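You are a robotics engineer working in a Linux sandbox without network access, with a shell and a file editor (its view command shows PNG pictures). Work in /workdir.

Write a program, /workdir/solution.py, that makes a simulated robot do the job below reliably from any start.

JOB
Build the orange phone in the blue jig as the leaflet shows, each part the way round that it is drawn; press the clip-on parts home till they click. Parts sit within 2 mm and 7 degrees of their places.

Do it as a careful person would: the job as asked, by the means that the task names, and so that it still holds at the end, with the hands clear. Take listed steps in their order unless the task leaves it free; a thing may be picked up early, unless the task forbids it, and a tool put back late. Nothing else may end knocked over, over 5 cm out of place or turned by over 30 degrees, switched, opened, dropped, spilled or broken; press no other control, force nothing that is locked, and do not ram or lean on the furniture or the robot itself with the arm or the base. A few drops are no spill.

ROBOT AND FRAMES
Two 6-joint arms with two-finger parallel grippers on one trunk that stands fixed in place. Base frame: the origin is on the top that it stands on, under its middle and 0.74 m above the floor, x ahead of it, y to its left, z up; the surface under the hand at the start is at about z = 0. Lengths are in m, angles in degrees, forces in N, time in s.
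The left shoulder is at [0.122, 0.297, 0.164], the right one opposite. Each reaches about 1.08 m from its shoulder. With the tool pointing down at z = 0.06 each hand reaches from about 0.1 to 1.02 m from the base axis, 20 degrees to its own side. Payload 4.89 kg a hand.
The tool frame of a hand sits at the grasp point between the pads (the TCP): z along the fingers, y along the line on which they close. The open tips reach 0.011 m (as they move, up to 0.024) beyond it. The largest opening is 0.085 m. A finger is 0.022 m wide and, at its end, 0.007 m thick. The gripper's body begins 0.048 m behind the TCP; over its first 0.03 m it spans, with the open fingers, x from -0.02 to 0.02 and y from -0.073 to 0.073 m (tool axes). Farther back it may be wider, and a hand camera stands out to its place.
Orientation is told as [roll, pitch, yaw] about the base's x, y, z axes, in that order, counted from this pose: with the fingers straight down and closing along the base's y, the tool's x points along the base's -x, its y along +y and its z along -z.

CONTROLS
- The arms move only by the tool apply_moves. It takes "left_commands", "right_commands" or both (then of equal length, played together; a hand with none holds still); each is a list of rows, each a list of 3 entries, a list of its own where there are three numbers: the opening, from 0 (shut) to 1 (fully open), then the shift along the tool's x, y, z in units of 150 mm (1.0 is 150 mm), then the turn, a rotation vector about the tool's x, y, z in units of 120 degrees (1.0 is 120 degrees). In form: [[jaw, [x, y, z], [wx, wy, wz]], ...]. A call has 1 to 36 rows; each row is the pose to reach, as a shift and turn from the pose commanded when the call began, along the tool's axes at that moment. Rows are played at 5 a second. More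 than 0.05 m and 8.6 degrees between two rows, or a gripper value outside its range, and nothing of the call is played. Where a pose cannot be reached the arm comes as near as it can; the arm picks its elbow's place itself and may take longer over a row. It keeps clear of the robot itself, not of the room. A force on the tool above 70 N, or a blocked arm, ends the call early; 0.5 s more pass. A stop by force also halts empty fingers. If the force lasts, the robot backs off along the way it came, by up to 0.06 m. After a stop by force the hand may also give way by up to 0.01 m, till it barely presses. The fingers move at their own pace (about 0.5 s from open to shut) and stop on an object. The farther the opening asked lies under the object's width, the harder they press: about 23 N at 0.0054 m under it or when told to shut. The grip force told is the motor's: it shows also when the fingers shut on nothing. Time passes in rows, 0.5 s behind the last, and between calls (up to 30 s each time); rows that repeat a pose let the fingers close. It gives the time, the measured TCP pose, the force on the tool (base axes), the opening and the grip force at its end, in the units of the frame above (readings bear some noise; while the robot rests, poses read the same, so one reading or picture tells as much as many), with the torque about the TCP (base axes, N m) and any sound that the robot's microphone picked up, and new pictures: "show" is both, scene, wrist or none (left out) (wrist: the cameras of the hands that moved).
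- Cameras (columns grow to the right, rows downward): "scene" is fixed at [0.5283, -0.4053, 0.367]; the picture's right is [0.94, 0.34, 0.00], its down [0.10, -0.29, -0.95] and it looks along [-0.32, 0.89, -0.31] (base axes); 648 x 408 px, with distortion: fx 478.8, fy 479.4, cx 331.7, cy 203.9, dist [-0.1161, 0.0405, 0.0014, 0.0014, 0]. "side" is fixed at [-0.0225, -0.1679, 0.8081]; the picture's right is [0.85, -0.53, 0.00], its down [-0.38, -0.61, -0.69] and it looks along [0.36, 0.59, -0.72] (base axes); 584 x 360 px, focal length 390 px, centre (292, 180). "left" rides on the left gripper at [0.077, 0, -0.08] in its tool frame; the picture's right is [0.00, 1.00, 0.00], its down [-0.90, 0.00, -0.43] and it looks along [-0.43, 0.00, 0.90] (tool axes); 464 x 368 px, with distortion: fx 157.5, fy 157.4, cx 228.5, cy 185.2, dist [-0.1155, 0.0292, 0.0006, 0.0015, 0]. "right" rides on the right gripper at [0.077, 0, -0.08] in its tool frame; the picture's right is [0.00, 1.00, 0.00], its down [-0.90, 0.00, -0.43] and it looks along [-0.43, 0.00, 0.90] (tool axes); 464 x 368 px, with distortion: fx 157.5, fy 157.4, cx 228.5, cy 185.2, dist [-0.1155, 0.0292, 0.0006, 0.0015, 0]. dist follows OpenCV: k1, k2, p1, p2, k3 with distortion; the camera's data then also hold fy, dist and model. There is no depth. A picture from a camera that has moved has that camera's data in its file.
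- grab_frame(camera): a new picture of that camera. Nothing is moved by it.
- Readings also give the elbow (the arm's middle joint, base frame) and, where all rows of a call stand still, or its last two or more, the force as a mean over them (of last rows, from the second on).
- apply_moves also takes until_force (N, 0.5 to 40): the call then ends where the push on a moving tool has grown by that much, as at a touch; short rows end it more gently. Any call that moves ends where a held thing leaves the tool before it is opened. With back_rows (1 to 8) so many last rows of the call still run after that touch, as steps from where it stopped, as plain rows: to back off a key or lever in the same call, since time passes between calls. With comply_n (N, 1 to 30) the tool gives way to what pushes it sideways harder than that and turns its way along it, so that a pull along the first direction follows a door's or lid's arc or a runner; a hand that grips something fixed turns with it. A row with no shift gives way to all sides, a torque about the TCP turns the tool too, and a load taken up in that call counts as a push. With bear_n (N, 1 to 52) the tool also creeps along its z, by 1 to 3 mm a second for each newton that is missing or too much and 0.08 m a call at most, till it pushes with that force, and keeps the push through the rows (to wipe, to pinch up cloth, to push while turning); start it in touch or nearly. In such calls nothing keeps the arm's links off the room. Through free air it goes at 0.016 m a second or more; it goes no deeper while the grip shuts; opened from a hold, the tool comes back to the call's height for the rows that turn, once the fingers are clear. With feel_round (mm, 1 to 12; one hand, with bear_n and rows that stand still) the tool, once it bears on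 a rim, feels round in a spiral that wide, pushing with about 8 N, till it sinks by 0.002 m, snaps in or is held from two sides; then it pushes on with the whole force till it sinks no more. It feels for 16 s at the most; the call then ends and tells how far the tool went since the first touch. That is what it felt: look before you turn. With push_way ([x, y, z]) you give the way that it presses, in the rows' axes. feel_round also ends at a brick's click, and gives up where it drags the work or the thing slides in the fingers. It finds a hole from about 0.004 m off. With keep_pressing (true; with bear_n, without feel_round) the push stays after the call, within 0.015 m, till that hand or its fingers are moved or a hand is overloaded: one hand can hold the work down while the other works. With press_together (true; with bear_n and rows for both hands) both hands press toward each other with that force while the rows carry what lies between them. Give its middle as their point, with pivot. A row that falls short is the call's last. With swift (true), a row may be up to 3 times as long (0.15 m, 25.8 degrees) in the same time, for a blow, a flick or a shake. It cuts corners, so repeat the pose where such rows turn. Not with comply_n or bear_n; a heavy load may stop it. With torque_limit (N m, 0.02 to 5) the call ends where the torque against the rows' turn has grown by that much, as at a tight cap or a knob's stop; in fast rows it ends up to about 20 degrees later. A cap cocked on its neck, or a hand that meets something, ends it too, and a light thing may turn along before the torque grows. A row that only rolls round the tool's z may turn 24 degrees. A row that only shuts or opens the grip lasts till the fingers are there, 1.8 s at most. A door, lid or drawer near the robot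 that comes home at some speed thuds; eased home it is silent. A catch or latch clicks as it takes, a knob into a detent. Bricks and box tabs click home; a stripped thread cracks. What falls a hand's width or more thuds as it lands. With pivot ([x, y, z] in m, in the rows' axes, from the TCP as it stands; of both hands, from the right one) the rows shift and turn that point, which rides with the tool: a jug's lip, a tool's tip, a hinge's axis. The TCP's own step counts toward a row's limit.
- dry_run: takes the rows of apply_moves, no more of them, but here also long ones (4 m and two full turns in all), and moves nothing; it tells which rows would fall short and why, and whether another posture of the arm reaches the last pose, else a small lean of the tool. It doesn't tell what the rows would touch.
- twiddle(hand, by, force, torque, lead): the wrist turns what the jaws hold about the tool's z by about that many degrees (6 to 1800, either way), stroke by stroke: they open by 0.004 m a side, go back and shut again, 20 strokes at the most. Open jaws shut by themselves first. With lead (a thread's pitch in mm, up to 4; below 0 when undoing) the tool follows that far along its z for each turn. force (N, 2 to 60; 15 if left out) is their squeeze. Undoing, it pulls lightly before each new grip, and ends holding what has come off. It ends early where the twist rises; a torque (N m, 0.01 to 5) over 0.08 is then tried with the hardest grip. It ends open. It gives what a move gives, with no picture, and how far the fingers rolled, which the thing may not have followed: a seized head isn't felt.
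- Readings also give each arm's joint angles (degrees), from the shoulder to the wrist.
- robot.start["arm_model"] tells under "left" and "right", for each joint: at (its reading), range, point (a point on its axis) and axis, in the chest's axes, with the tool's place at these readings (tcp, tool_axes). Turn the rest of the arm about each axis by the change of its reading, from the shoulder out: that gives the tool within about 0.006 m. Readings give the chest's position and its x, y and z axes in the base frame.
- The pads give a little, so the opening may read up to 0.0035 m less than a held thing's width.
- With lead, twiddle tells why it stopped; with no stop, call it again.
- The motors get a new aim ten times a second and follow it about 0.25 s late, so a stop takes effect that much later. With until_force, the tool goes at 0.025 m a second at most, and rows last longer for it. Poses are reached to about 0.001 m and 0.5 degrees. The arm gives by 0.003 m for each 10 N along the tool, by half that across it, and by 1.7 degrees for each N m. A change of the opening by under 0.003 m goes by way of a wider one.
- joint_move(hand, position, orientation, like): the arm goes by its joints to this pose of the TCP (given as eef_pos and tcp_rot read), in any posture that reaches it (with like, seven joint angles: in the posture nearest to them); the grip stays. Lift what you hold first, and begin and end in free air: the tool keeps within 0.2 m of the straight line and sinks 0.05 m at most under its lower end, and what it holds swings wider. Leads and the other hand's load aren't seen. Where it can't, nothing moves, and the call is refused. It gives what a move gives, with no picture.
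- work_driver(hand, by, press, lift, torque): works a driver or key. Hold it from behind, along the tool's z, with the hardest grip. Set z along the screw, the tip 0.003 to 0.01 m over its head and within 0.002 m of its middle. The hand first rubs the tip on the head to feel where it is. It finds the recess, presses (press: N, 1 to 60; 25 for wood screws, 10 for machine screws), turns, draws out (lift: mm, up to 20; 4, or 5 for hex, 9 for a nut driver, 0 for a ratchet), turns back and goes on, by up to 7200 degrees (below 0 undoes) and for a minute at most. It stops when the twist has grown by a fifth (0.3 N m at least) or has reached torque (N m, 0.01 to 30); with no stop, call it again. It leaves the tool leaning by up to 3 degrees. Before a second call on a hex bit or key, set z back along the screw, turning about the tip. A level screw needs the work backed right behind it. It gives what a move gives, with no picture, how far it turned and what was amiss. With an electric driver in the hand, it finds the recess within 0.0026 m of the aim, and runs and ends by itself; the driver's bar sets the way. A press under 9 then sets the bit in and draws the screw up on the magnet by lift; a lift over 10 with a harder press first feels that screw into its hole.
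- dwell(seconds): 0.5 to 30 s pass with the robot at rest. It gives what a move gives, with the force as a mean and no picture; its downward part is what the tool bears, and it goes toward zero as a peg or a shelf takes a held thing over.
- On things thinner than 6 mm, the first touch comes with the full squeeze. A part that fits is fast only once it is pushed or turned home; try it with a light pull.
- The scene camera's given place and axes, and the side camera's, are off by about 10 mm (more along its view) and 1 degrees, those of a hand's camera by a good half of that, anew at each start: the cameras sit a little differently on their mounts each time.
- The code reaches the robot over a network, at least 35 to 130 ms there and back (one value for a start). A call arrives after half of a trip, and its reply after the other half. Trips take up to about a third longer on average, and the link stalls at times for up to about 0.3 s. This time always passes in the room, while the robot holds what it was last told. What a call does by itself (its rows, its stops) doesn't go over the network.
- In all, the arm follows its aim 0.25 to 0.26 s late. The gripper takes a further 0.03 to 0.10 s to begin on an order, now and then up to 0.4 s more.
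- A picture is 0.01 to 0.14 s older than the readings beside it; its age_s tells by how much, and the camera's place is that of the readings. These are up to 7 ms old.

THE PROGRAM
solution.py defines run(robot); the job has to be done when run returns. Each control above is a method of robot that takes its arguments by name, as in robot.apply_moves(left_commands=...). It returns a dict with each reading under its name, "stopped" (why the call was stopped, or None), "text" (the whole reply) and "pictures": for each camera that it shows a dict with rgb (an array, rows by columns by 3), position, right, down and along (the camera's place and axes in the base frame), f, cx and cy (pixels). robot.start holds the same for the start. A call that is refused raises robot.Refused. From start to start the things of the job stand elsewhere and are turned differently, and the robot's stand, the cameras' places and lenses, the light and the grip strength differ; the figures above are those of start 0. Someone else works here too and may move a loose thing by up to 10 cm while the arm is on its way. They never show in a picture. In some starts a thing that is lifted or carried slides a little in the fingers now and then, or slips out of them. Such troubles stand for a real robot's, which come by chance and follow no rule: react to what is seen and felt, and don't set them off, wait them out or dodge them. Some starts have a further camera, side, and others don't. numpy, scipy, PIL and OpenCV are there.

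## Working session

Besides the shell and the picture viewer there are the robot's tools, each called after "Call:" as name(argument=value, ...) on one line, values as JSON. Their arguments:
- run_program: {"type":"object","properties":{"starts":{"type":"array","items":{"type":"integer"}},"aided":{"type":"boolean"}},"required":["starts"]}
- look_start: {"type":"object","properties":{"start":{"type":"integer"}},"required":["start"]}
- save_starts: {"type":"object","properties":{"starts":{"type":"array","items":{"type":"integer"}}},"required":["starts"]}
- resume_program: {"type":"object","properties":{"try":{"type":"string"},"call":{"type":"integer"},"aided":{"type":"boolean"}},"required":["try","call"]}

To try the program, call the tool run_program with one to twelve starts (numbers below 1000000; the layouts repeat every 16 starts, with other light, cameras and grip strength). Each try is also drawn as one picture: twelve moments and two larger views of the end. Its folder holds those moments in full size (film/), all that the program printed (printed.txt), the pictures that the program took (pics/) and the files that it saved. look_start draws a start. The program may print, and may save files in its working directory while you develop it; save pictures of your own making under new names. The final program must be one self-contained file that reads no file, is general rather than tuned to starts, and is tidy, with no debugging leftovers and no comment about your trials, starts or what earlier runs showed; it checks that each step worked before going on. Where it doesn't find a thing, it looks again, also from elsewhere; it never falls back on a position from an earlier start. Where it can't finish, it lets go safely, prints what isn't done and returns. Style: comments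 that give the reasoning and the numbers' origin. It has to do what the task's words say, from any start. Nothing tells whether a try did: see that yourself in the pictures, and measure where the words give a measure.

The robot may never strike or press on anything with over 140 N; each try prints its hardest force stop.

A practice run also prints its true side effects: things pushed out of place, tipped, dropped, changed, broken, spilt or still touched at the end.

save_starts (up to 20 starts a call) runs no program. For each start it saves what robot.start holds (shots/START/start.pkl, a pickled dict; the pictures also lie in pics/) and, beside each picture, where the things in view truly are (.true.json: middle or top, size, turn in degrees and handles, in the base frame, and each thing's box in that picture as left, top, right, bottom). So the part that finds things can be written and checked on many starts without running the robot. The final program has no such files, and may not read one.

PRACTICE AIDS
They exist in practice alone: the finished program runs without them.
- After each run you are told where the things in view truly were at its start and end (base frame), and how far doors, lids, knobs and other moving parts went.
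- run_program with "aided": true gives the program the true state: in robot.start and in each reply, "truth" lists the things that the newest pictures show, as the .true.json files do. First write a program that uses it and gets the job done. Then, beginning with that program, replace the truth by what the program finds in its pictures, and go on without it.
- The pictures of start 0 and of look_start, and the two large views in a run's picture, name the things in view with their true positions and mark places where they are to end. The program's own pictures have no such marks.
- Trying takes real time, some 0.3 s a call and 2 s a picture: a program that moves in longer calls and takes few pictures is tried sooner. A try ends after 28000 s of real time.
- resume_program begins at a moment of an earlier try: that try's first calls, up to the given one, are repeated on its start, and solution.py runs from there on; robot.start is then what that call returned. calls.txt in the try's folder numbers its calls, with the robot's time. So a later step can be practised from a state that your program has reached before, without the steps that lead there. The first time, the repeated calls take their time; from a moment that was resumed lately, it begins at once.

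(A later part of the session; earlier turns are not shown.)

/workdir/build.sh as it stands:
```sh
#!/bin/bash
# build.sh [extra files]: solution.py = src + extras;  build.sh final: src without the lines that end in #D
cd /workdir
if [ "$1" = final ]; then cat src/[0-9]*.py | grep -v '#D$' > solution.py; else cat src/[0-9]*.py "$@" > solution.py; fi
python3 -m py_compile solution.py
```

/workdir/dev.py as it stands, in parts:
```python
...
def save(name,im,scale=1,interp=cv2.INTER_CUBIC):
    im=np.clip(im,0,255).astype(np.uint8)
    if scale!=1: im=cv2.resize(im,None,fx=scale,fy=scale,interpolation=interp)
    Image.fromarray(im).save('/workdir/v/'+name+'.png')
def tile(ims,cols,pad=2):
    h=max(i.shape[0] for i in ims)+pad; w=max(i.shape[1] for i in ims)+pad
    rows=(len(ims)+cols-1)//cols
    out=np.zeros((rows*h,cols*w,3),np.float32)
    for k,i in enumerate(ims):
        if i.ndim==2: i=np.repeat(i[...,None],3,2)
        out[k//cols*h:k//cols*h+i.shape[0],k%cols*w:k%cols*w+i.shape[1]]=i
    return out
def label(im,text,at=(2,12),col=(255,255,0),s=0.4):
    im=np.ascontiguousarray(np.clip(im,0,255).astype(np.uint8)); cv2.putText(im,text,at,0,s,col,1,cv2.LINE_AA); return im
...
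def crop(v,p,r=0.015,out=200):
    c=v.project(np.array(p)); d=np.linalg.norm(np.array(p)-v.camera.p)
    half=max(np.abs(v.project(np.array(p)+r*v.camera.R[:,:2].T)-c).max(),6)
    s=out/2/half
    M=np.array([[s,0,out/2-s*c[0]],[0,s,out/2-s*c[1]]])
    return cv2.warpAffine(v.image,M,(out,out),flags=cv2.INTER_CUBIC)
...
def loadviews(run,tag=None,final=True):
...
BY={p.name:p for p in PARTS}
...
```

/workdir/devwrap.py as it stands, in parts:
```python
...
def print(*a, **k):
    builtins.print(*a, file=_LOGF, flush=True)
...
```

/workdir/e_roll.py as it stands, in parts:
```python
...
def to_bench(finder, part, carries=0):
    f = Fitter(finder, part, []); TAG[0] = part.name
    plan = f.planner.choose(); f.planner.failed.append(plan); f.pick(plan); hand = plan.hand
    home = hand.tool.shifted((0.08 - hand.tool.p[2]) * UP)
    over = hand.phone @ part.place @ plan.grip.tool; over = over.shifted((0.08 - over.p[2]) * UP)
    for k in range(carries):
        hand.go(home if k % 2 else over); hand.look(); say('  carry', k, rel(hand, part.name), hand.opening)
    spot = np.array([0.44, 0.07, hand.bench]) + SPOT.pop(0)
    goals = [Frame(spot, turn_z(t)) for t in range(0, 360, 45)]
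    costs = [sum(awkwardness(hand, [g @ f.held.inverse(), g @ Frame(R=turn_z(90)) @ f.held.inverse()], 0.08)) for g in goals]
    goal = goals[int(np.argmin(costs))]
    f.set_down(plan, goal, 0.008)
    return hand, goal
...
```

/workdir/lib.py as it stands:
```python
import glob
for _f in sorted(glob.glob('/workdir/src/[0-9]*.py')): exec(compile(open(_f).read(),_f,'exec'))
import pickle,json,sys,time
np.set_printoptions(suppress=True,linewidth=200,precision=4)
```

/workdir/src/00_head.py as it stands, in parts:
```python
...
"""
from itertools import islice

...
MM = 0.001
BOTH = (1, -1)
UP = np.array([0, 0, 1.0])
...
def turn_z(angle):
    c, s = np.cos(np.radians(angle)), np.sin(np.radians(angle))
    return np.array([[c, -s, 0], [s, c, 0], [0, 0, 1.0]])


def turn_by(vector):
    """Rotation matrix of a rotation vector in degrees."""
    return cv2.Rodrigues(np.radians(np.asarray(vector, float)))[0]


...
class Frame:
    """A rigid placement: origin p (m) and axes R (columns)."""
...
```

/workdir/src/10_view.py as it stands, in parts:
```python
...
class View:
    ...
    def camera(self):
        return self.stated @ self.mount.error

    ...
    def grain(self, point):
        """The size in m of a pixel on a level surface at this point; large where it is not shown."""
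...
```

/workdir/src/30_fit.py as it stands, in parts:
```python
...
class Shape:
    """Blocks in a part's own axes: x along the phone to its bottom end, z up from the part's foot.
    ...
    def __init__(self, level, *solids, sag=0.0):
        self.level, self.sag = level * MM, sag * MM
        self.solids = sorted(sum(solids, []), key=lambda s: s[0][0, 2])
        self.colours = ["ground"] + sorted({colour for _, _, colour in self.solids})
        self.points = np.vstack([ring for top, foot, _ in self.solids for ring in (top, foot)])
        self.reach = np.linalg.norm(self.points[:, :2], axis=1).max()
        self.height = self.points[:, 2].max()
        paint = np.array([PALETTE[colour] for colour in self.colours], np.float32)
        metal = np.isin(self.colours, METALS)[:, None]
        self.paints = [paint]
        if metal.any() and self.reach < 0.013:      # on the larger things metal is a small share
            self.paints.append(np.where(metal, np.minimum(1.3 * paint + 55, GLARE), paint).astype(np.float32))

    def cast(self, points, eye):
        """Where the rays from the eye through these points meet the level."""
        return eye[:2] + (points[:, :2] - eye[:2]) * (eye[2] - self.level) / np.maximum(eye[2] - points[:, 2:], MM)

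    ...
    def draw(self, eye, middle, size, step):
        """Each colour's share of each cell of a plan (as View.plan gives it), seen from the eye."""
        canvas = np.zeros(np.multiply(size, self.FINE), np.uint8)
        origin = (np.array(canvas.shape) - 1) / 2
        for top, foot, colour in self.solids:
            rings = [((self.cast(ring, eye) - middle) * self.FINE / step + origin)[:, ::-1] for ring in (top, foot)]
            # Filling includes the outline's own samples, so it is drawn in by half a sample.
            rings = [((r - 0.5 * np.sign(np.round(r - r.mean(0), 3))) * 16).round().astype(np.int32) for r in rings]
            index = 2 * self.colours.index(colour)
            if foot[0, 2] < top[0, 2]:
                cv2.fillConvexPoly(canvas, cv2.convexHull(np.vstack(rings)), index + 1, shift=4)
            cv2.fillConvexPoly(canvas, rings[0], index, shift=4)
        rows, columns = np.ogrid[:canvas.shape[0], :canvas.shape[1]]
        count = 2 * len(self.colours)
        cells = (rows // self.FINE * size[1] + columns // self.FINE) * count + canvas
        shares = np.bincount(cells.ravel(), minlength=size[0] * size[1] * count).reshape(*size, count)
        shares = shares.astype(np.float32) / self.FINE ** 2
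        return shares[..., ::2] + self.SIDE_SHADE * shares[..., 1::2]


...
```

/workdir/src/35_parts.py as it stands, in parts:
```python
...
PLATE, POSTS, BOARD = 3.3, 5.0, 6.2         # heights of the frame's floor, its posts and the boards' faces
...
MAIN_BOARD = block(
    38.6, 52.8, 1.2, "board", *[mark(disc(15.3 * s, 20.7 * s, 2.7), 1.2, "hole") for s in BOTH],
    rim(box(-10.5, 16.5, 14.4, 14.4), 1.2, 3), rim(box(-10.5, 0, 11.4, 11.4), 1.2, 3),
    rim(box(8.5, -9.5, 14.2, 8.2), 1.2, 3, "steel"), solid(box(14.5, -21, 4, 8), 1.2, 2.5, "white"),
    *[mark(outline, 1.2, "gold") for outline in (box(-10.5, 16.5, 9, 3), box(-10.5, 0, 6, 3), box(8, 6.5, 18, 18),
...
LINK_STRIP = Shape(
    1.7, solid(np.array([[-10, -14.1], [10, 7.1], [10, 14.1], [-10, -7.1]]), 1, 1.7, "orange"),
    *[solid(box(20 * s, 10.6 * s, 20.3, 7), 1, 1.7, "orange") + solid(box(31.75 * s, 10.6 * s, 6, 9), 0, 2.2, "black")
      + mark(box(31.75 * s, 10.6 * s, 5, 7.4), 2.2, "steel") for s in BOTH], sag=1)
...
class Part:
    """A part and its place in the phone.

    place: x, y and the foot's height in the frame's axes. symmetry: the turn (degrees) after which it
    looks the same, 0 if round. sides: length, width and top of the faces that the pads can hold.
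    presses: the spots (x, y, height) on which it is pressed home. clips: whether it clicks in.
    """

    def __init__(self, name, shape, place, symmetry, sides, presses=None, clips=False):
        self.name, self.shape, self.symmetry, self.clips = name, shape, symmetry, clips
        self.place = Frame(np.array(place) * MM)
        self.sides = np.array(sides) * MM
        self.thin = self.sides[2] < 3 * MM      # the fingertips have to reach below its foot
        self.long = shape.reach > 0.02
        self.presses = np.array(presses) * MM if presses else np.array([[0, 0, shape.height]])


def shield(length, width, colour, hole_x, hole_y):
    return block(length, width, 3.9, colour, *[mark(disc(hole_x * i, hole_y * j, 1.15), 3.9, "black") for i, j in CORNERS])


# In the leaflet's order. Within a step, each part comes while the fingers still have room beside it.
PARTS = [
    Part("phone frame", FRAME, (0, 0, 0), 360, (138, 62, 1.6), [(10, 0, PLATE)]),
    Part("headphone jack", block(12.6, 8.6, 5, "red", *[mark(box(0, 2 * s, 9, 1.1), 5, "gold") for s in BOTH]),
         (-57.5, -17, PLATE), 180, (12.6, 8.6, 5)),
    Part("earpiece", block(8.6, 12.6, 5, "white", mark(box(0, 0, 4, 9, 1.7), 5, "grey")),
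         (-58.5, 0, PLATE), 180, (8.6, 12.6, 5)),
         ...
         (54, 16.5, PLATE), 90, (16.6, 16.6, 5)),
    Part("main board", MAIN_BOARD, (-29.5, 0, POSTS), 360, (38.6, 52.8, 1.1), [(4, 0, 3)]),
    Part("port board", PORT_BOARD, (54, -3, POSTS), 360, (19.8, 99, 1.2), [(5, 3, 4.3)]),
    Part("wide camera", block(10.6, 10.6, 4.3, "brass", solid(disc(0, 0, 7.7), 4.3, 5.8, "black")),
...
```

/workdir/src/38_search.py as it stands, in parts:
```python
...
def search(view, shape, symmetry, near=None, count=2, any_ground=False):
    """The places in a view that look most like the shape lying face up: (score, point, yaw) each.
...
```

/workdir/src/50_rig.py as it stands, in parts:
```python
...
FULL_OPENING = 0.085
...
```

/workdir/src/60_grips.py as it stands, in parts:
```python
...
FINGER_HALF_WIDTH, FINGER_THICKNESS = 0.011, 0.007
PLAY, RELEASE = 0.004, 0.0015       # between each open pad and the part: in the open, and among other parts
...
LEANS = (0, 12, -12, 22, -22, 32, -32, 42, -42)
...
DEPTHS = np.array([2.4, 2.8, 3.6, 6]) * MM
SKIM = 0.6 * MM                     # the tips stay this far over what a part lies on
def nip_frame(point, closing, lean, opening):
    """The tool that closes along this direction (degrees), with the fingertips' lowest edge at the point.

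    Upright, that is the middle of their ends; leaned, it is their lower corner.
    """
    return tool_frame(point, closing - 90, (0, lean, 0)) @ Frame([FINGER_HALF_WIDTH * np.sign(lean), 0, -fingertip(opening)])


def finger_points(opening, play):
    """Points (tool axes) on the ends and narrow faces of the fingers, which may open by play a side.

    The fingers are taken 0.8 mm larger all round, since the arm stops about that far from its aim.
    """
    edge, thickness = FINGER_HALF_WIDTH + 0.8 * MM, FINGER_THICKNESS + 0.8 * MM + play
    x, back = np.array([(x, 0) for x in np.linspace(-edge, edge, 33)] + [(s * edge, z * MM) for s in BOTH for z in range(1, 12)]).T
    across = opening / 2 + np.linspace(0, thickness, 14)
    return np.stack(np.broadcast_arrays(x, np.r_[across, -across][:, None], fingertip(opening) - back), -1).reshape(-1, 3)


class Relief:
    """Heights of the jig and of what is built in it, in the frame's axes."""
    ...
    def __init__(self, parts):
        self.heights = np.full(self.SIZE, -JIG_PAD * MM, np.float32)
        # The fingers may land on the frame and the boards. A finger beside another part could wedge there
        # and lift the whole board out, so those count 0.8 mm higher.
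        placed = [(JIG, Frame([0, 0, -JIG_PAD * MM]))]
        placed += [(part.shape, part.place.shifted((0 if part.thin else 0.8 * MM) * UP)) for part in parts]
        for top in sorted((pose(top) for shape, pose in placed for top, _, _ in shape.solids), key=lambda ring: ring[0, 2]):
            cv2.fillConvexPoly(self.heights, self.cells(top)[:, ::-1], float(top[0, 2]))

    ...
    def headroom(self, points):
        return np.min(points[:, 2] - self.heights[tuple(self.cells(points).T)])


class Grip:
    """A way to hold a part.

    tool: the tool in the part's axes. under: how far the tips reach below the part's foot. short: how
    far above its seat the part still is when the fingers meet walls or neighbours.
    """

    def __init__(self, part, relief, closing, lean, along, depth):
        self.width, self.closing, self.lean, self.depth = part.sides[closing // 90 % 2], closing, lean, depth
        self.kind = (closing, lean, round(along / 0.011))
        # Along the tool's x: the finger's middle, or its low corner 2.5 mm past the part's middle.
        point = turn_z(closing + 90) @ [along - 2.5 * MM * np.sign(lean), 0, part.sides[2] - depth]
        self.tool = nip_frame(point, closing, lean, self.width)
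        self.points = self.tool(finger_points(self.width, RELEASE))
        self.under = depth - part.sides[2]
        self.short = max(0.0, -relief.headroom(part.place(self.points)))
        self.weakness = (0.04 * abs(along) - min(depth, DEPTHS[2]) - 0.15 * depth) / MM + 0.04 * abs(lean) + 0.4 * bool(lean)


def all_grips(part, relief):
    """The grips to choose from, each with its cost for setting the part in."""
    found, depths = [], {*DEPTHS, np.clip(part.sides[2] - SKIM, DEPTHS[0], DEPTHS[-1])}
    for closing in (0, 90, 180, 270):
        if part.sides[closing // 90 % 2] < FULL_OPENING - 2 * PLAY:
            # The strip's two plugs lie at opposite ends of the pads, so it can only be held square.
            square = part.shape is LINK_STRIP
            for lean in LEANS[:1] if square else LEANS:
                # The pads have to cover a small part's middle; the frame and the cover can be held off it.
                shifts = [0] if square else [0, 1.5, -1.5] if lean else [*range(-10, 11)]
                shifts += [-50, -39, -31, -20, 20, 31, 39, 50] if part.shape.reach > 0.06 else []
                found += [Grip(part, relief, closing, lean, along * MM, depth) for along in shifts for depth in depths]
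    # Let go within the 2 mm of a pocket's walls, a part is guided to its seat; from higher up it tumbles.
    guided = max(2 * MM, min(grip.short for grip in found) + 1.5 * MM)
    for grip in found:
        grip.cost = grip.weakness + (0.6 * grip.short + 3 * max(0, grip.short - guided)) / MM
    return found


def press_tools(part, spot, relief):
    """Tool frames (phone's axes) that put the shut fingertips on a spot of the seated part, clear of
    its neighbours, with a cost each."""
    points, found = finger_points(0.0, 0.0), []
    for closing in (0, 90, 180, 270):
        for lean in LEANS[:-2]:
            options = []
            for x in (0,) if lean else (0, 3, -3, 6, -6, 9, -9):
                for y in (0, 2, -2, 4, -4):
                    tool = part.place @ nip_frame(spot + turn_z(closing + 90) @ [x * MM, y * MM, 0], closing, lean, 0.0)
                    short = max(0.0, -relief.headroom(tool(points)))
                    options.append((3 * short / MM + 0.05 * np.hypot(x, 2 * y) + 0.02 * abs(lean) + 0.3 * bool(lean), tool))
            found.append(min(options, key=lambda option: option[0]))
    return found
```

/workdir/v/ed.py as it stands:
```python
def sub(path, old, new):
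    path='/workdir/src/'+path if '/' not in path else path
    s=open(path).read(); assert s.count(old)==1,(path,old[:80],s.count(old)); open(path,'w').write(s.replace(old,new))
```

View /workdir/runs/034_start49/film.png

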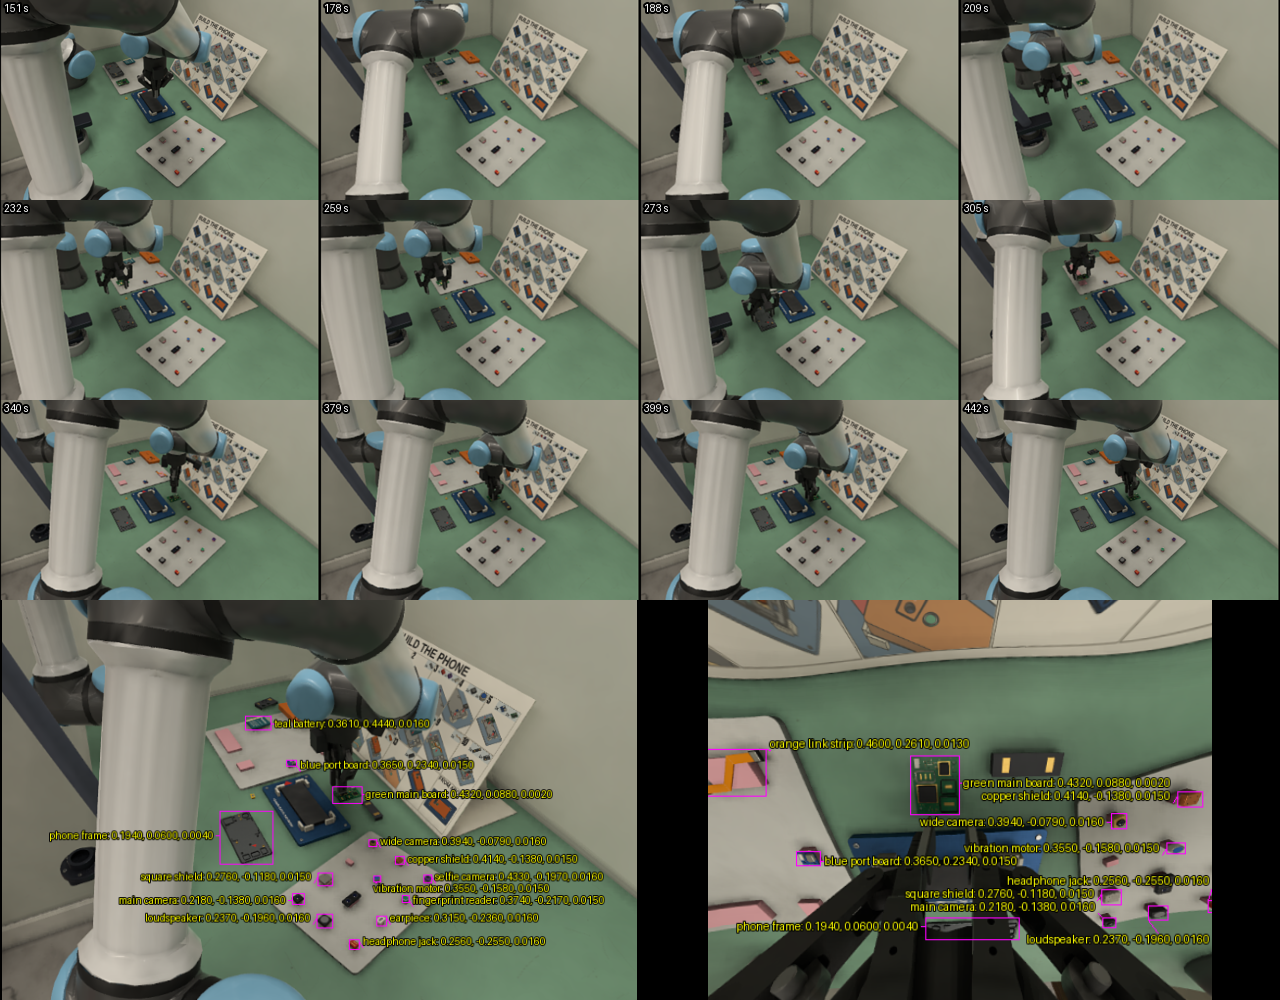

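```bash
cd /workdir && sed -i 's/spot = np.array(\[0.44, 0.07, hand.bench\])/spot = np.array([0.21, 0.06, hand.bench])/; s/^SPOT = .*/SPOT = [np.array([0, 0, 0.0]), np.array([0.0, -0.05, 0]), np.array([-0.02, 0.05, 0]), np.array([0.22, 0.04, 0])]/' e_roll.py && sed -i 's/for t in range(0, 360, 45)\]/for t in range(0, 360, 90)]/' e_roll.py && ./build.sh devwrap.py e_roll.py
```

```text
(no output)
```

Call:
resume_program(try="031_start49", call=78, aided=true)

```text
start 49: the program ran to its end; ended at 440 s after 203 calls; force stops 0; side effects: none; picture: runs/035_start49/film.png
truly, at the start (base frame, m): phone frame middle [0.267, 0.404, 0.017], turned -88.0 degrees; earpiece middle [0.315, -0.236, 0.016], turned -73.0 degrees; selfie camera middle [0.433, -0.197, 0.016], turned -73.0 degrees; headphone jack middle [0.256, -0.255, 0.016], turned -73.0 degrees; loudspeaker middle [0.237, -0.196, 0.016], turned -68.0 degrees; vibration motor middle [0.355, -0.158, 0.015], turned -71.0 degrees; green main board middle [0.269, 0.277, 0.015], turned -87.0 degrees; blue port board middle [0.365, 0.234, 0.015], turned -93.0 degrees; teal battery middle [0.361, 0.444, 0.016], turned -85.0 degrees; fingerprint reader middle [0.374, -0.217, 0.015], turned -74.0 degrees; main camera middle [0.218, -0.138, 0.016], turned -73.0 degrees; wide camera middle [0.394, -0.079, 0.016], turned -70.0 degrees; square shield middle [0.276, -0.118, 0.015], turned -75.0 degrees; copper shield middle [0.414, -0.138, 0.015], turned -75.0 degrees; card reader middle [0.248, 0.17, 0.002], turned 82.0 degrees; orange link strip middle [0.46, 0.261, 0.013], turned -86.0 degrees
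truly, at the end (base frame, m): phone frame middle [0.267, 0.404, 0.017], turned -88.0 degrees; earpiece middle [0.315, -0.236, 0.016], turned -73.0 degrees; selfie camera middle [0.433, -0.197, 0.016], turned -73.0 degrees; headphone jack middle [0.206, 0.156, 0.005], turned 76.0 degrees; loudspeaker middle [0.237, -0.196, 0.016], turned -68.0 degrees; vibration motor middle [0.219, 0.0, 0.006], turned 22.0 degrees; green main board middle [0.269, 0.277, 0.015], turned -87.0 degrees; blue port board middle [0.365, 0.234, 0.015], turned -93.0 degrees; teal battery middle [0.361, 0.444, 0.016], turned -85.0 degrees; fingerprint reader middle [0.374, -0.217, 0.015], turned -74.0 degrees; main camera middle [0.223, 0.081, 0.007], turned 3.0 degrees; wide camera middle [0.394, -0.079, 0.016], turned -70.0 degrees; square shield middle [0.276, -0.118, 0.015], turned -75.0 degrees; copper shield middle [0.414, -0.138, 0.015], turned -75.0 degrees; card reader middle [0.248, 0.17, 0.002], turned 82.0 degrees; orange link strip middle [0.46, 0.261, 0.013], turned -86.0 degrees
headphone jack -40->48 v 0.15 w 12.6 got 0.2 0.2: tilt 0 -> 0 went -8 of 90, aside -5; gap 0.045 low 0.077
headphone jack 48->-40 v 0.15 w 12.6 got 0.2 0.2: tilt 0 -> 0 went -1 of 90, aside -4; gap 0.041 low 0.074
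headphone jack -40->48 v 0.1 w 12.6 got -0.1 -0.1: tilt 0 -> 90 went -0 of 60, aside 1; gap 0.032 low 0.092
  on its side
vibration motor -40->48 v 0.15 w 10.6 got 0.2 0.2: tilt 0 -> 180 went 19 of 90, aside 1; gap 0.043 low 0.092
vibration motor 48->-40 v 0.15 w 10.6 got -0.1 -0.1: tilt 180 -> 90 went 7 of 90, aside -4; gap 0.040 low 0.089
  on its side
                                                   ~~~~~~^^^^^^
  File "solution.py", line 1696, in pick
    self.sight(plan)
    ~~~~~~~~~~^^^^^^
  File "solution.py", line 1689, in sight
    raise Trouble("it does not show where it was seen")
<run_path>.Trouble: it does not show where it was seen

main camera -40->48 v 0.15 w 13.6 got 0.0 0.0: tilt 0 -> 180 went 32 of 90, aside 28; gap 0.034 low 0.068
main camera 48->-40 v 0.15 w 13.6 got 0.3 0.3: tilt 180 -> 90 went 3 of 90, aside -6; gap 0.056 low 0.079
  on its side
```

```bash
cd /workdir
python3 - <<'EOF'
from dev import *
V=loadviews('031_start50'); P=np.array([0.192,-0.194,0.0165]); part=BY['square shield']
ims=[]
for v in V:
    if v.tag in('survey','square shield') and v.grain(P)<0.004:
        d=v.camera.p-P
        if np.hypot(*d[:2])>d[2]: continue
        h=search(v,part.shape,part.symmetry,count=8)
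        mine=[(i,round(float(x[0]),2)) for i,x in enumerate(h) if np.linalg.norm(x[1][:2]-P[:2])<0.01]
        n=search(v,part.shape,part.symmetry,P,1)
        print(v.tag,v.by[1:4],(d*1e3).round(),mine,[round(float(x[0]),2) for x in h[:4]],'near',n and round(float(n[0][0]),2))
        ims.append(label(crop(v,P,0.04,200),str(mine)))
save('a',tile(ims,6))
EOF
```

```text
survey ['look_at', 'survey', 'start'] [140.  24. 218.] [] [0.17, 0.08, 0.03, 0.01] near []
survey ['look_at', 'survey', 'start'] [-50.  24. 218.] [] [0.3, 0.27, 0.14, 0.14] near []
survey ['look_at', 'survey', 'start'] [ -47. -167.  228.] [] [0.11, 0.1, 0.09, 0.09] near 0.0
survey ['look_at', 'calibrate', 'start'] [139.  96. 179.] [] [0.13, 0.12, 0.11, 0.11] near []
square shield ['look_at', 'inspect', 'choose_at'] [-61.   5. 138.] [(0, 0.54)] [0.54, 0.15, 0.1, 0.05] near 0.58
square shield ['look_at', 'inspect', 'choose_at'] [  0. -30. 138.] [(0, 0.27)] [0.27, 0.15, 0.14, 0.13] near 0.19
square shield ['look_at', 'survey', 'whereabouts'] [  3. 127. 221.] [] [0.25, 0.12, 0.08, 0.07] near 0.23
square shield ['look_at', 'survey', 'whereabouts'] [  2. -64. 221.] [] [0.12, 0.09, 0.08, 0.06] near []
square shield ['look_at', 'survey', 'whereabouts'] [-42.  36. 158.] [] [0.31, 0.28, 0.26, 0.25] near 0.03
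square shield ['look_at', 'survey', 'whereabouts'] [ 99.  35. 159.] [] [0.25, 0.23, 0.23, 0.09] near 0.02
square shield ['look_at', 'survey', 'whereabouts'] [  98. -104.  158.] [] [0.26, 0.25, 0.2, 0.18] near 0.13
square shield ['look_at', 'survey', 'whereabouts'] [ -41. -104.  158.] [(1, 0.1)] [0.11, 0.1, 0.1, 0.09] near 0.17
```

View /workdir/v/a.png

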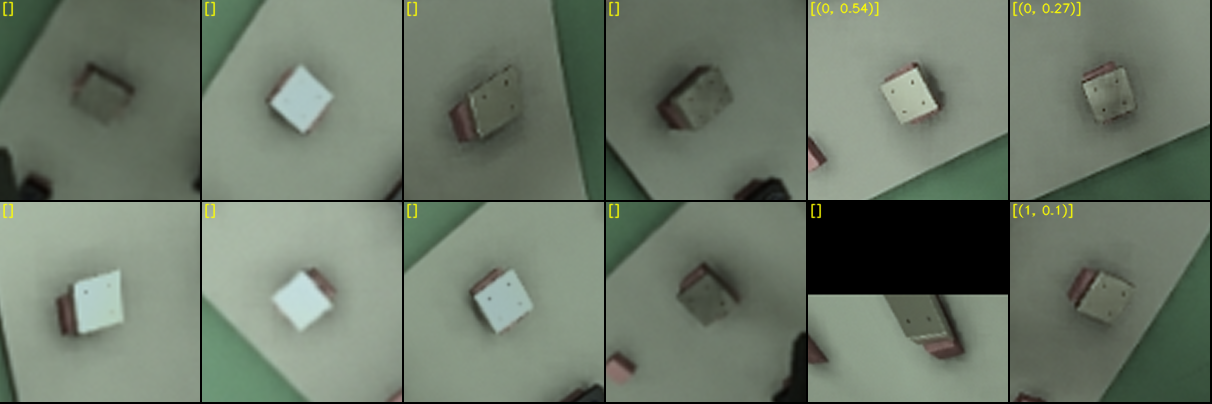

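```bash
cd /workdir && cp -r src v/src_ctx8 && cat > v/p1.py <<'EOF'
import sys; sys.path.insert(0,'/workdir/v')
from ed import sub
# ---- shapes
sub('30_fit.py','''        self.level, self.sag = level * MM, sag * MM
''','''        self.level, self.sag, self.face = level * MM, sag * MM, UP
''')
sub('30_fit.py','''    def cast(self, points, eye):''','''    def tumbled(self, turn):
        """The shape as it lies after this rotation, with its lowest point at z = 0."""
        turned = self.points @ turn.T
        place, solids = Frame([*-(turned.min(0) + turned.max(0))[:2] / 2, -turned[:, 2].min()], turn), []
        for top, foot, colour in self.solids:
            corners = place(np.vstack([top, foot]))
            upper = corners[corners[:, 2] > corners[:, 2].max() - 0.3 * np.ptp(corners[:, 2]) - 1e-9]
            solids.append((upper[cv2.convexHull(np.float32(upper[:, :2] / MM), returnPoints=False)[:, 0]], corners, colour))
        widest = max((top for top, _, _ in solids), key=lambda top: cv2.contourArea(np.float32(top[:, :2] / MM)))
        shape = Shape(widest[:, 2].max() / MM, solids)
        shape.solids, shape.face = solids, turn @ UP
        return shape

    def cast(self, points, eye):''')
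sub('30_fit.py','''        for top, foot, colour in self.solids:
            rings = [((self.cast''','''        for top, foot, colour in self.solids[::1 if eye @ self.face > 0 else -1]:      # the farthest first
            rings = [((self.cast''')
sub('30_fit.py','if foot[0, 2] < top[0, 2]:','if foot[:, 2].min() < top[0, 2]:')
# ---- parts
sub('35_parts.py','''    presses: the spots (x, y, height) on which it is pressed home. clips: whether it clicks in.
    """

    def __init__(self, name, shape, place, symmetry, sides, presses=None, clips=False):
        self.name, self.shape, self.symmetry, self.clips = name, shape, symmetry, clips
''','''    presses: the spots (x, y, height) on which it is pressed home. clips: whether it clicks in.
    handles: where a thin part can be held when it lies flat (x, y, the tips' height, width, way of closing).
    """

    def __init__(self, name, shape, place, symmetry, sides, presses=None, clips=False, handles=()):
        self.name, self.shape, self.symmetry, self.clips, self.handles = name, shape, symmetry, clips, handles
''')
sub('35_parts.py','''else np.array([[0, 0, shape.height]])
''','''else np.array([[0, 0, shape.height]])

    @cached_property
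    def tumbled(self):
        """The part as it may lie after a fall: face down, or on a side that is not too narrow to stand on."""
        ways = []
        for turn in ([180, 0, 0], [90, 0, 0], [0, 90, 0])[:1 if self.thin else 2 if self.symmetry < 180 else 3]:
            shape = self.shape.tumbled(turn_by(turn))
            sides = np.ptp(shape.points, axis=0) / MM
            if shape.reach < 0.036 and sides[2] < 5 * sides[:2].min():      # longer things do not turn over
                ways.append(Part(self.name, shape, (0, 0, 0), self.symmetry if turn[0] == 180 else 360, sides))
        return ways
''')
sub('35_parts.py','''(138, 62, 1.6), [(10, 0, PLATE)]),''','''(138, 62, 1.6), [(10, 0, PLATE)],
         handles=[(x, 0, 1.2, 57.8, 90) for x in (0, -20, 20, -39, 39)]),''')
sub('35_parts.py','''[(4, 0, 3)]),''','''[(4, 0, 3)], handles=[(-10.5, 27, 1.2, 16.7, 0)]),''')
sub('35_parts.py','''[(5, 3, 4.3)]),''','''[(5, 3, 4.3)], handles=[(6.3, 3.1, 1.2, 8.6, 90)]),''')
sub('35_parts.py','''for s in BOTH],
         clips=True),
    Part("large''','''for s in BOTH],
         clips=True, handles=[(0, 0, 0, 69.5, 0), *[(31.75 * s, 10.6 * s, 0, 9, 90) for s in BOTH]]),
    Part("large''')
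sub('00_head.py','from itertools import islice','from functools import cached_property\nfrom itertools import islice')
# ---- grips
s=open('/workdir/src/60_grips.py').read()
a,b=s.index('class Grip:'),s.index('def press_tools')
s=s[:a]+'''class Grip:
    """A way to hold a part: the fingertips' lowest edge is at a point of it, as nip_frame takes it.

    tool: the tool in the part's axes. under: how far the tips reach below the part's foot. Grips of one
    kind differ only by some mm. by_feel: the tips have to be pressed on what the part lies on.
    """

    def __init__(self, point, closing, lean, width, kind, weakness, by_feel=False):
        self.tool, self.closing, self.width, self.under = nip_frame(point, closing, lean, width), closing, width, -point[2]
        self.kind, self.weakness, self.by_feel = (closing, lean, kind), weakness, by_feel
        self.short, self.cost = 0.0, weakness

    def lack(self, relief, pose, play, thickness=FINGER_THICKNESS):
        """How far too low the fingers are for what is round the part at this pose (frame's axes)."""
        return max(0.0, -relief.headroom((pose @ self.tool)(finger_points(self.width, thickness + play))))


def all_grips(part, leans=LEANS):
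    """The grips by a part's sides and by its handles."""
    found, depths = [], {*DEPTHS, np.clip(part.sides[2] - SKIM, DEPTHS[0], 9 * MM)}
    square = part.shape is LINK_STRIP       # its two plugs lie at opposite ends of the pads
    for closing in (0, 90, 180, 270):
        width = part.sides[closing // 90 % 2]
        for lean in leans[:1 if square else None] if width < FULL_OPENING - 2 * PLAY else []:
            # The pads have to cover a small part's middle; the frame and the cover can be held off it.
            shifts = [0] if square else [0, 1.5, -1.5] if lean else [*range(-10, 11)]
            shifts += [-50, -39, -31, -20, 20, 31, 39, 50] if part.shape.reach > 0.06 else []
            for along, depth in product(shifts, depths):
                # Along the tool's x: the finger's middle, or its low corner 2.5 mm past the part's middle.
                point = turn_z(closing + 90) @ [(along - 2.5 * np.sign(lean)) * MM, 0, part.sides[2] - depth]
                weakness = 0.04 * (abs(along) + abs(lean)) + 0.4 * bool(lean) - (min(depth, DEPTHS[2]) + 0.15 * depth) / MM
                found.append(Grip(point, closing, lean, width, round(along / 11), weakness))
    for (*point, width, closing), turn in product(part.handles, (0, 180)):
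        found.append(Grip(np.array(point) * MM, closing + turn, 0, width * MM, tuple(point), 0.04 * np.hypot(*point[:2]), True))
    return found


def seating_grips(part, relief):
    """All grips, cheapest first by their cost for setting the part in.

    short: how far above its seat the part still is when the fingers meet walls or neighbours.
    """
    grips = all_grips(part)
    for grip in grips:
        grip.short = grip.lack(relief, part.place, RELEASE)
    # Let go within the 2 mm of a pocket's walls, a part is guided to its seat; from higher up it tumbles.
    guided = max(2 * MM, min(grip.short for grip in grips if not grip.by_feel) + 1.5 * MM)
    for grip in grips:
        grip.cost += (0.6 * grip.short + 3 * max(0, grip.short - guided)) / MM
        # A finger that meets a neighbour only with its outer 2 mm wedges in beside it, and lifts the board out.
        grip.cost += 6 * (grip.lack(relief, part.place, 0) > grip.lack(relief, part.place, 0, FINGER_THICKNESS - 2.8 * MM) + 0.8 * MM)
    return sorted(grips, key=lambda grip: grip.cost)


'''+s[b:]
s=s.replace('''def finger_points(opening, play):
    """Points (tool axes) on the ends and narrow faces of the fingers, which may open by play a side.
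''','''@cache
def finger_points(opening, thickness):
    """Points (tool axes) on the ends and narrow faces of the fingers.
''').replace('''    edge, thickness = FINGER_HALF_WIDTH + 0.8 * MM, FINGER_THICKNESS + 0.8 * MM + play
''','''    edge = FINGER_HALF_WIDTH + 0.8 * MM
''').replace('np.linspace(0, thickness, 14)','np.linspace(0, thickness + 0.8 * MM, 14)').replace('finger_points(0.0, 0.0)','finger_points(0.0, FINGER_THICKNESS)')
s=s.replace('''        # The fingers may land on the frame and the boards. A finger beside another part could wedge there
        # and lift the whole board out, so those count 0.8 mm higher.
''','''        # The fingers may land on the frame and the boards, but should keep off the other parts: those count 0.8 mm higher.
''')
open('/workdir/src/60_grips.py','w').write(s)
sub('00_head.py','from functools import cached_property\nfrom itertools import islice','from functools import cache, cached_property\nfrom itertools import islice, product')
EOF
python3 v/p1.py && cat lib.py && python3 - <<'EOF'
from dev import *
import time
for i,p in enumerate(PARTS):
    t=time.time(); R=Relief(PARTS[:i]); G=seating_grips(p,R)
    best={}
    for g in G: best.setdefault(g.kind,g)
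    f=lambda g: f"c{g.closing}l{g.kind[1]}{'H' if g.by_feel else ''} s{g.short/MM:.1f} {g.cost:.1f}"
    B=[g for g in best.values() if g.closing<180]
    print(p.name,f'{time.time()-t:.1f}s',' | '.join(f(g) for g in B[:5]),'|| H',[f(g) for g in B if g.by_feel], [(np.round(s.sides/MM,1).tolist(),round(s.shape.level/MM,1)) for s in p.tumbled])
EOF
```

```text
import glob
for _f in sorted(glob.glob('/workdir/src/[0-9]*.py')): exec(compile(open(_f).read(),_f,'exec'))
import pickle,json,sys,time
np.set_printoptions(suppress=True,linewidth=200,precision=4)
phone frame 0.2s c90l0 s0.0 -4.5 | c90l0 s0.0 -4.3 | c90l0 s0.0 -4.3 | c90l0 s0.0 -3.7 | c90l0 s0.0 -3.7 || H ['c90l0H s0.0 0.0', 'c90l0H s0.0 0.8', 'c90l0H s0.0 0.8', 'c90l0H s0.0 1.6', 'c90l0H s0.0 1.6'] []
headphone jack 0.2s c90l0 s0.6 -3.8 | c90l0 s0.6 -3.5 | c0l0 s0.6 -3.4 | c90l12 s0.8 -2.8 | c90l-12 s0.8 -2.8 || H [] [([12.6, 8.6, 5.0], np.float64(5.0)), ([12.6, 5.0, 8.6], np.float64(8.6)), ([5.0, 8.6, 12.6], np.float64(12.6))]
earpiece 0.2s c0l0 s0.6 -3.8 | c0l0 s0.6 -3.5 | c0l12 s0.8 -2.8 | c0l-12 s0.8 -2.7 | c0l22 s0.9 -2.3 || H [] [([8.6, 12.6, 5.0], np.float64(5.0)), ([8.6, 5.0, 12.6], np.float64(12.6)), ([5.0, 12.6, 8.6], np.float64(8.6))]
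selfie camera 0.2s c0l0 s0.9 -3.6 | c0l0 s0.9 -3.4 | c0l0 s0.9 -3.4 | c0l12 s1.1 -2.6 | c0l-12 s1.1 -2.6 || H [] [([9.6, 9.6, 4.9], np.float64(4.9)), ([9.6, 4.9, 9.6], np.float64(9.6))]
vibration motor 0.2s c0l0 s1.1 -3.4 | c0l0 s1.1 -3.2 | c0l-12 s1.1 -2.5 | c90l12 s1.2 -2.5 | c90l-12 s1.2 -2.5 || H [] [([10.6, 10.6, 4.0], np.float64(4.0)), ([10.6, 4.0, 10.6], np.float64(8.0))]
loudspeaker 0.2s c0l0 s0.6 -3.8 | c90l0 s0.6 -3.8 | c0l0 s0.6 -3.5 | c0l0 s0.6 -3.5 | c90l0 s0.6 -3.5 || H [] [([16.6, 16.6, 5.0], np.float64(5.0)), ([16.6, 5.0, 16.6], np.float64(16.6))]
main board 0.2s c90l0 s0.8 -3.7 | c90l0 s0.8 -3.4 | c90l0 s0.8 -3.4 | c90l12 s1.0 -2.7 | c90l-12 s1.0 -2.7 || H ['c0l0H s2.8 11.2'] [([38.6, 52.8, 3.0], np.float64(3.0))]
port board 0.1s c0l12 s0.9 -2.7 | c0l-12 s0.9 -2.7 | c0l22 s1.0 -2.3 | c0l-22 s1.0 -2.3 | c0l0 s1.9 -2.1 || H ['c90l0H s2.9 4.8'] [([19.8, 17.6, 4.3], np.float64(4.3))]
wide camera 0.2s c90l0 s1.2 -3.4 | c90l0 s1.2 -3.2 | c90l12 s1.4 -2.4 | c90l-12 s1.4 -2.4 | c0l0 s1.5 -2.3 || H [] [([10.6, 10.6, 5.8], np.float64(5.8)), ([10.6, 5.8, 10.6], np.float64(10.6))]
main camera 0.2s c0l0 s2.2 -2.7 | c0l0 s2.2 -2.6 | c0l12 s2.0 -2.0 | c0l-12 s2.2 -1.9 | c0l22 s2.0 -1.6 || H [] [([13.6, 13.6, 5.7], np.float64(5.7)), ([13.6, 5.7, 13.6], np.float64(13.6))]
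square shield 0.2s c90l0 s1.5 -3.2 | c90l0 s1.5 -3.0 | c90l-12 s1.7 -2.3 | c90l22 s1.8 -1.8 | c90l-22 s1.8 -1.8 || H [] [([17.7, 17.7, 3.9], np.float64(3.9)), ([17.7, 3.9, 17.7], np.float64(17.7))]
card reader 0.2s c0l0 s1.6 -2.9 | c0l-12 s1.8 -2.2 | c0l-22 s1.9 -1.7 | c0l22 s2.0 -1.6 | c0l32 s2.0 -1.2 || H [] [([13.8, 7.9, 3.8], np.float64(3.8)), ([13.8, 3.8, 7.9], np.float64(7.9)), ([3.8, 7.9, 13.8], np.float64(13.8))]
copper shield 0.2s c0l0 s2.6 -2.2 | c0l-12 s2.8 -1.5 | c0l12 s2.9 -1.3 | c0l22 s2.9 -1.1 | c0l-22 s2.9 -1.1 || H [] [([9.8, 11.8, 3.9], np.float64(3.9)), ([9.8, 3.9, 11.8], np.float64(11.8)), ([3.9, 11.8, 9.8], np.float64(9.8))]
battery 0.2s c90l0 s0.0 -4.3 | c90l0 s0.3 -3.7 | c90l0 s0.3 -3.7 | c90l12 s0.0 -3.4 | c90l-12 s0.0 -3.4 || H [] [([47.4, 51.6, 5.3], np.float64(5.3))]
link strip 0.0s c0l0 s4.9 -1.2 | c0l0H s3.3 2.0 | c90l0H s1.8 2.4 | c90l0H s3.2 3.3 || H ['c0l0H s3.3 2.0', 'c90l0H s1.8 2.4', 'c90l0H s3.2 3.3'] []
large bracket 0.2s c90l0 s0.0 -4.8 | c90l0 s0.0 -4.6 | c90l0 s0.0 -4.6 | c90l12 s0.0 -4.0 | c90l-12 s0.0 -4.0 || H [] [([38.7, 56.7, 10.3], np.float64(2.3)), ([10.3, 56.7, 38.7], np.float64(38.7))]
small bracket 0.2s c90l0 s0.0 -4.5 | c90l0 s0.0 -4.3 | c90l0 s0.0 -4.3 | c90l12 s0.0 -3.6 | c90l-12 s0.0 -3.6 || H [] [([18.8, 56.7, 8.8], np.float64(0.8)), ([8.8, 56.7, 18.8], np.float64(18.8))]
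fingerprint reader 0.2s c0l0 s2.0 -2.9 | c90l0 s2.0 -2.9 | c0l0 s2.0 -2.7 | c0l0 s2.0 -2.7 | c90l0 s2.0 -2.7 || H [] [([11.7, 11.7, 3.9], np.float64(3.9)), ([11.7, 3.9, 11.7], np.float64(8.8))]
back cover 0.3s c90l0 s0.0 -5.0 | c90l0 s0.0 -4.7 | c90l0 s0.0 -4.7 | c90l0 s0.0 -4.2 | c90l0 s0.0 -4.2 || H [] []
camera cover 0.2s c0l0 s1.9 -3.0 | c90l0 s1.9 -3.0 | c0l0 s1.9 -2.8 | c0l0 s1.9 -2.8 | c90l0 s1.9 -2.8 || H [] [([14.7, 32.6, 3.9], np.float64(3.9)), ([3.9, 32.6, 14.7], np.float64(12.7))]
```

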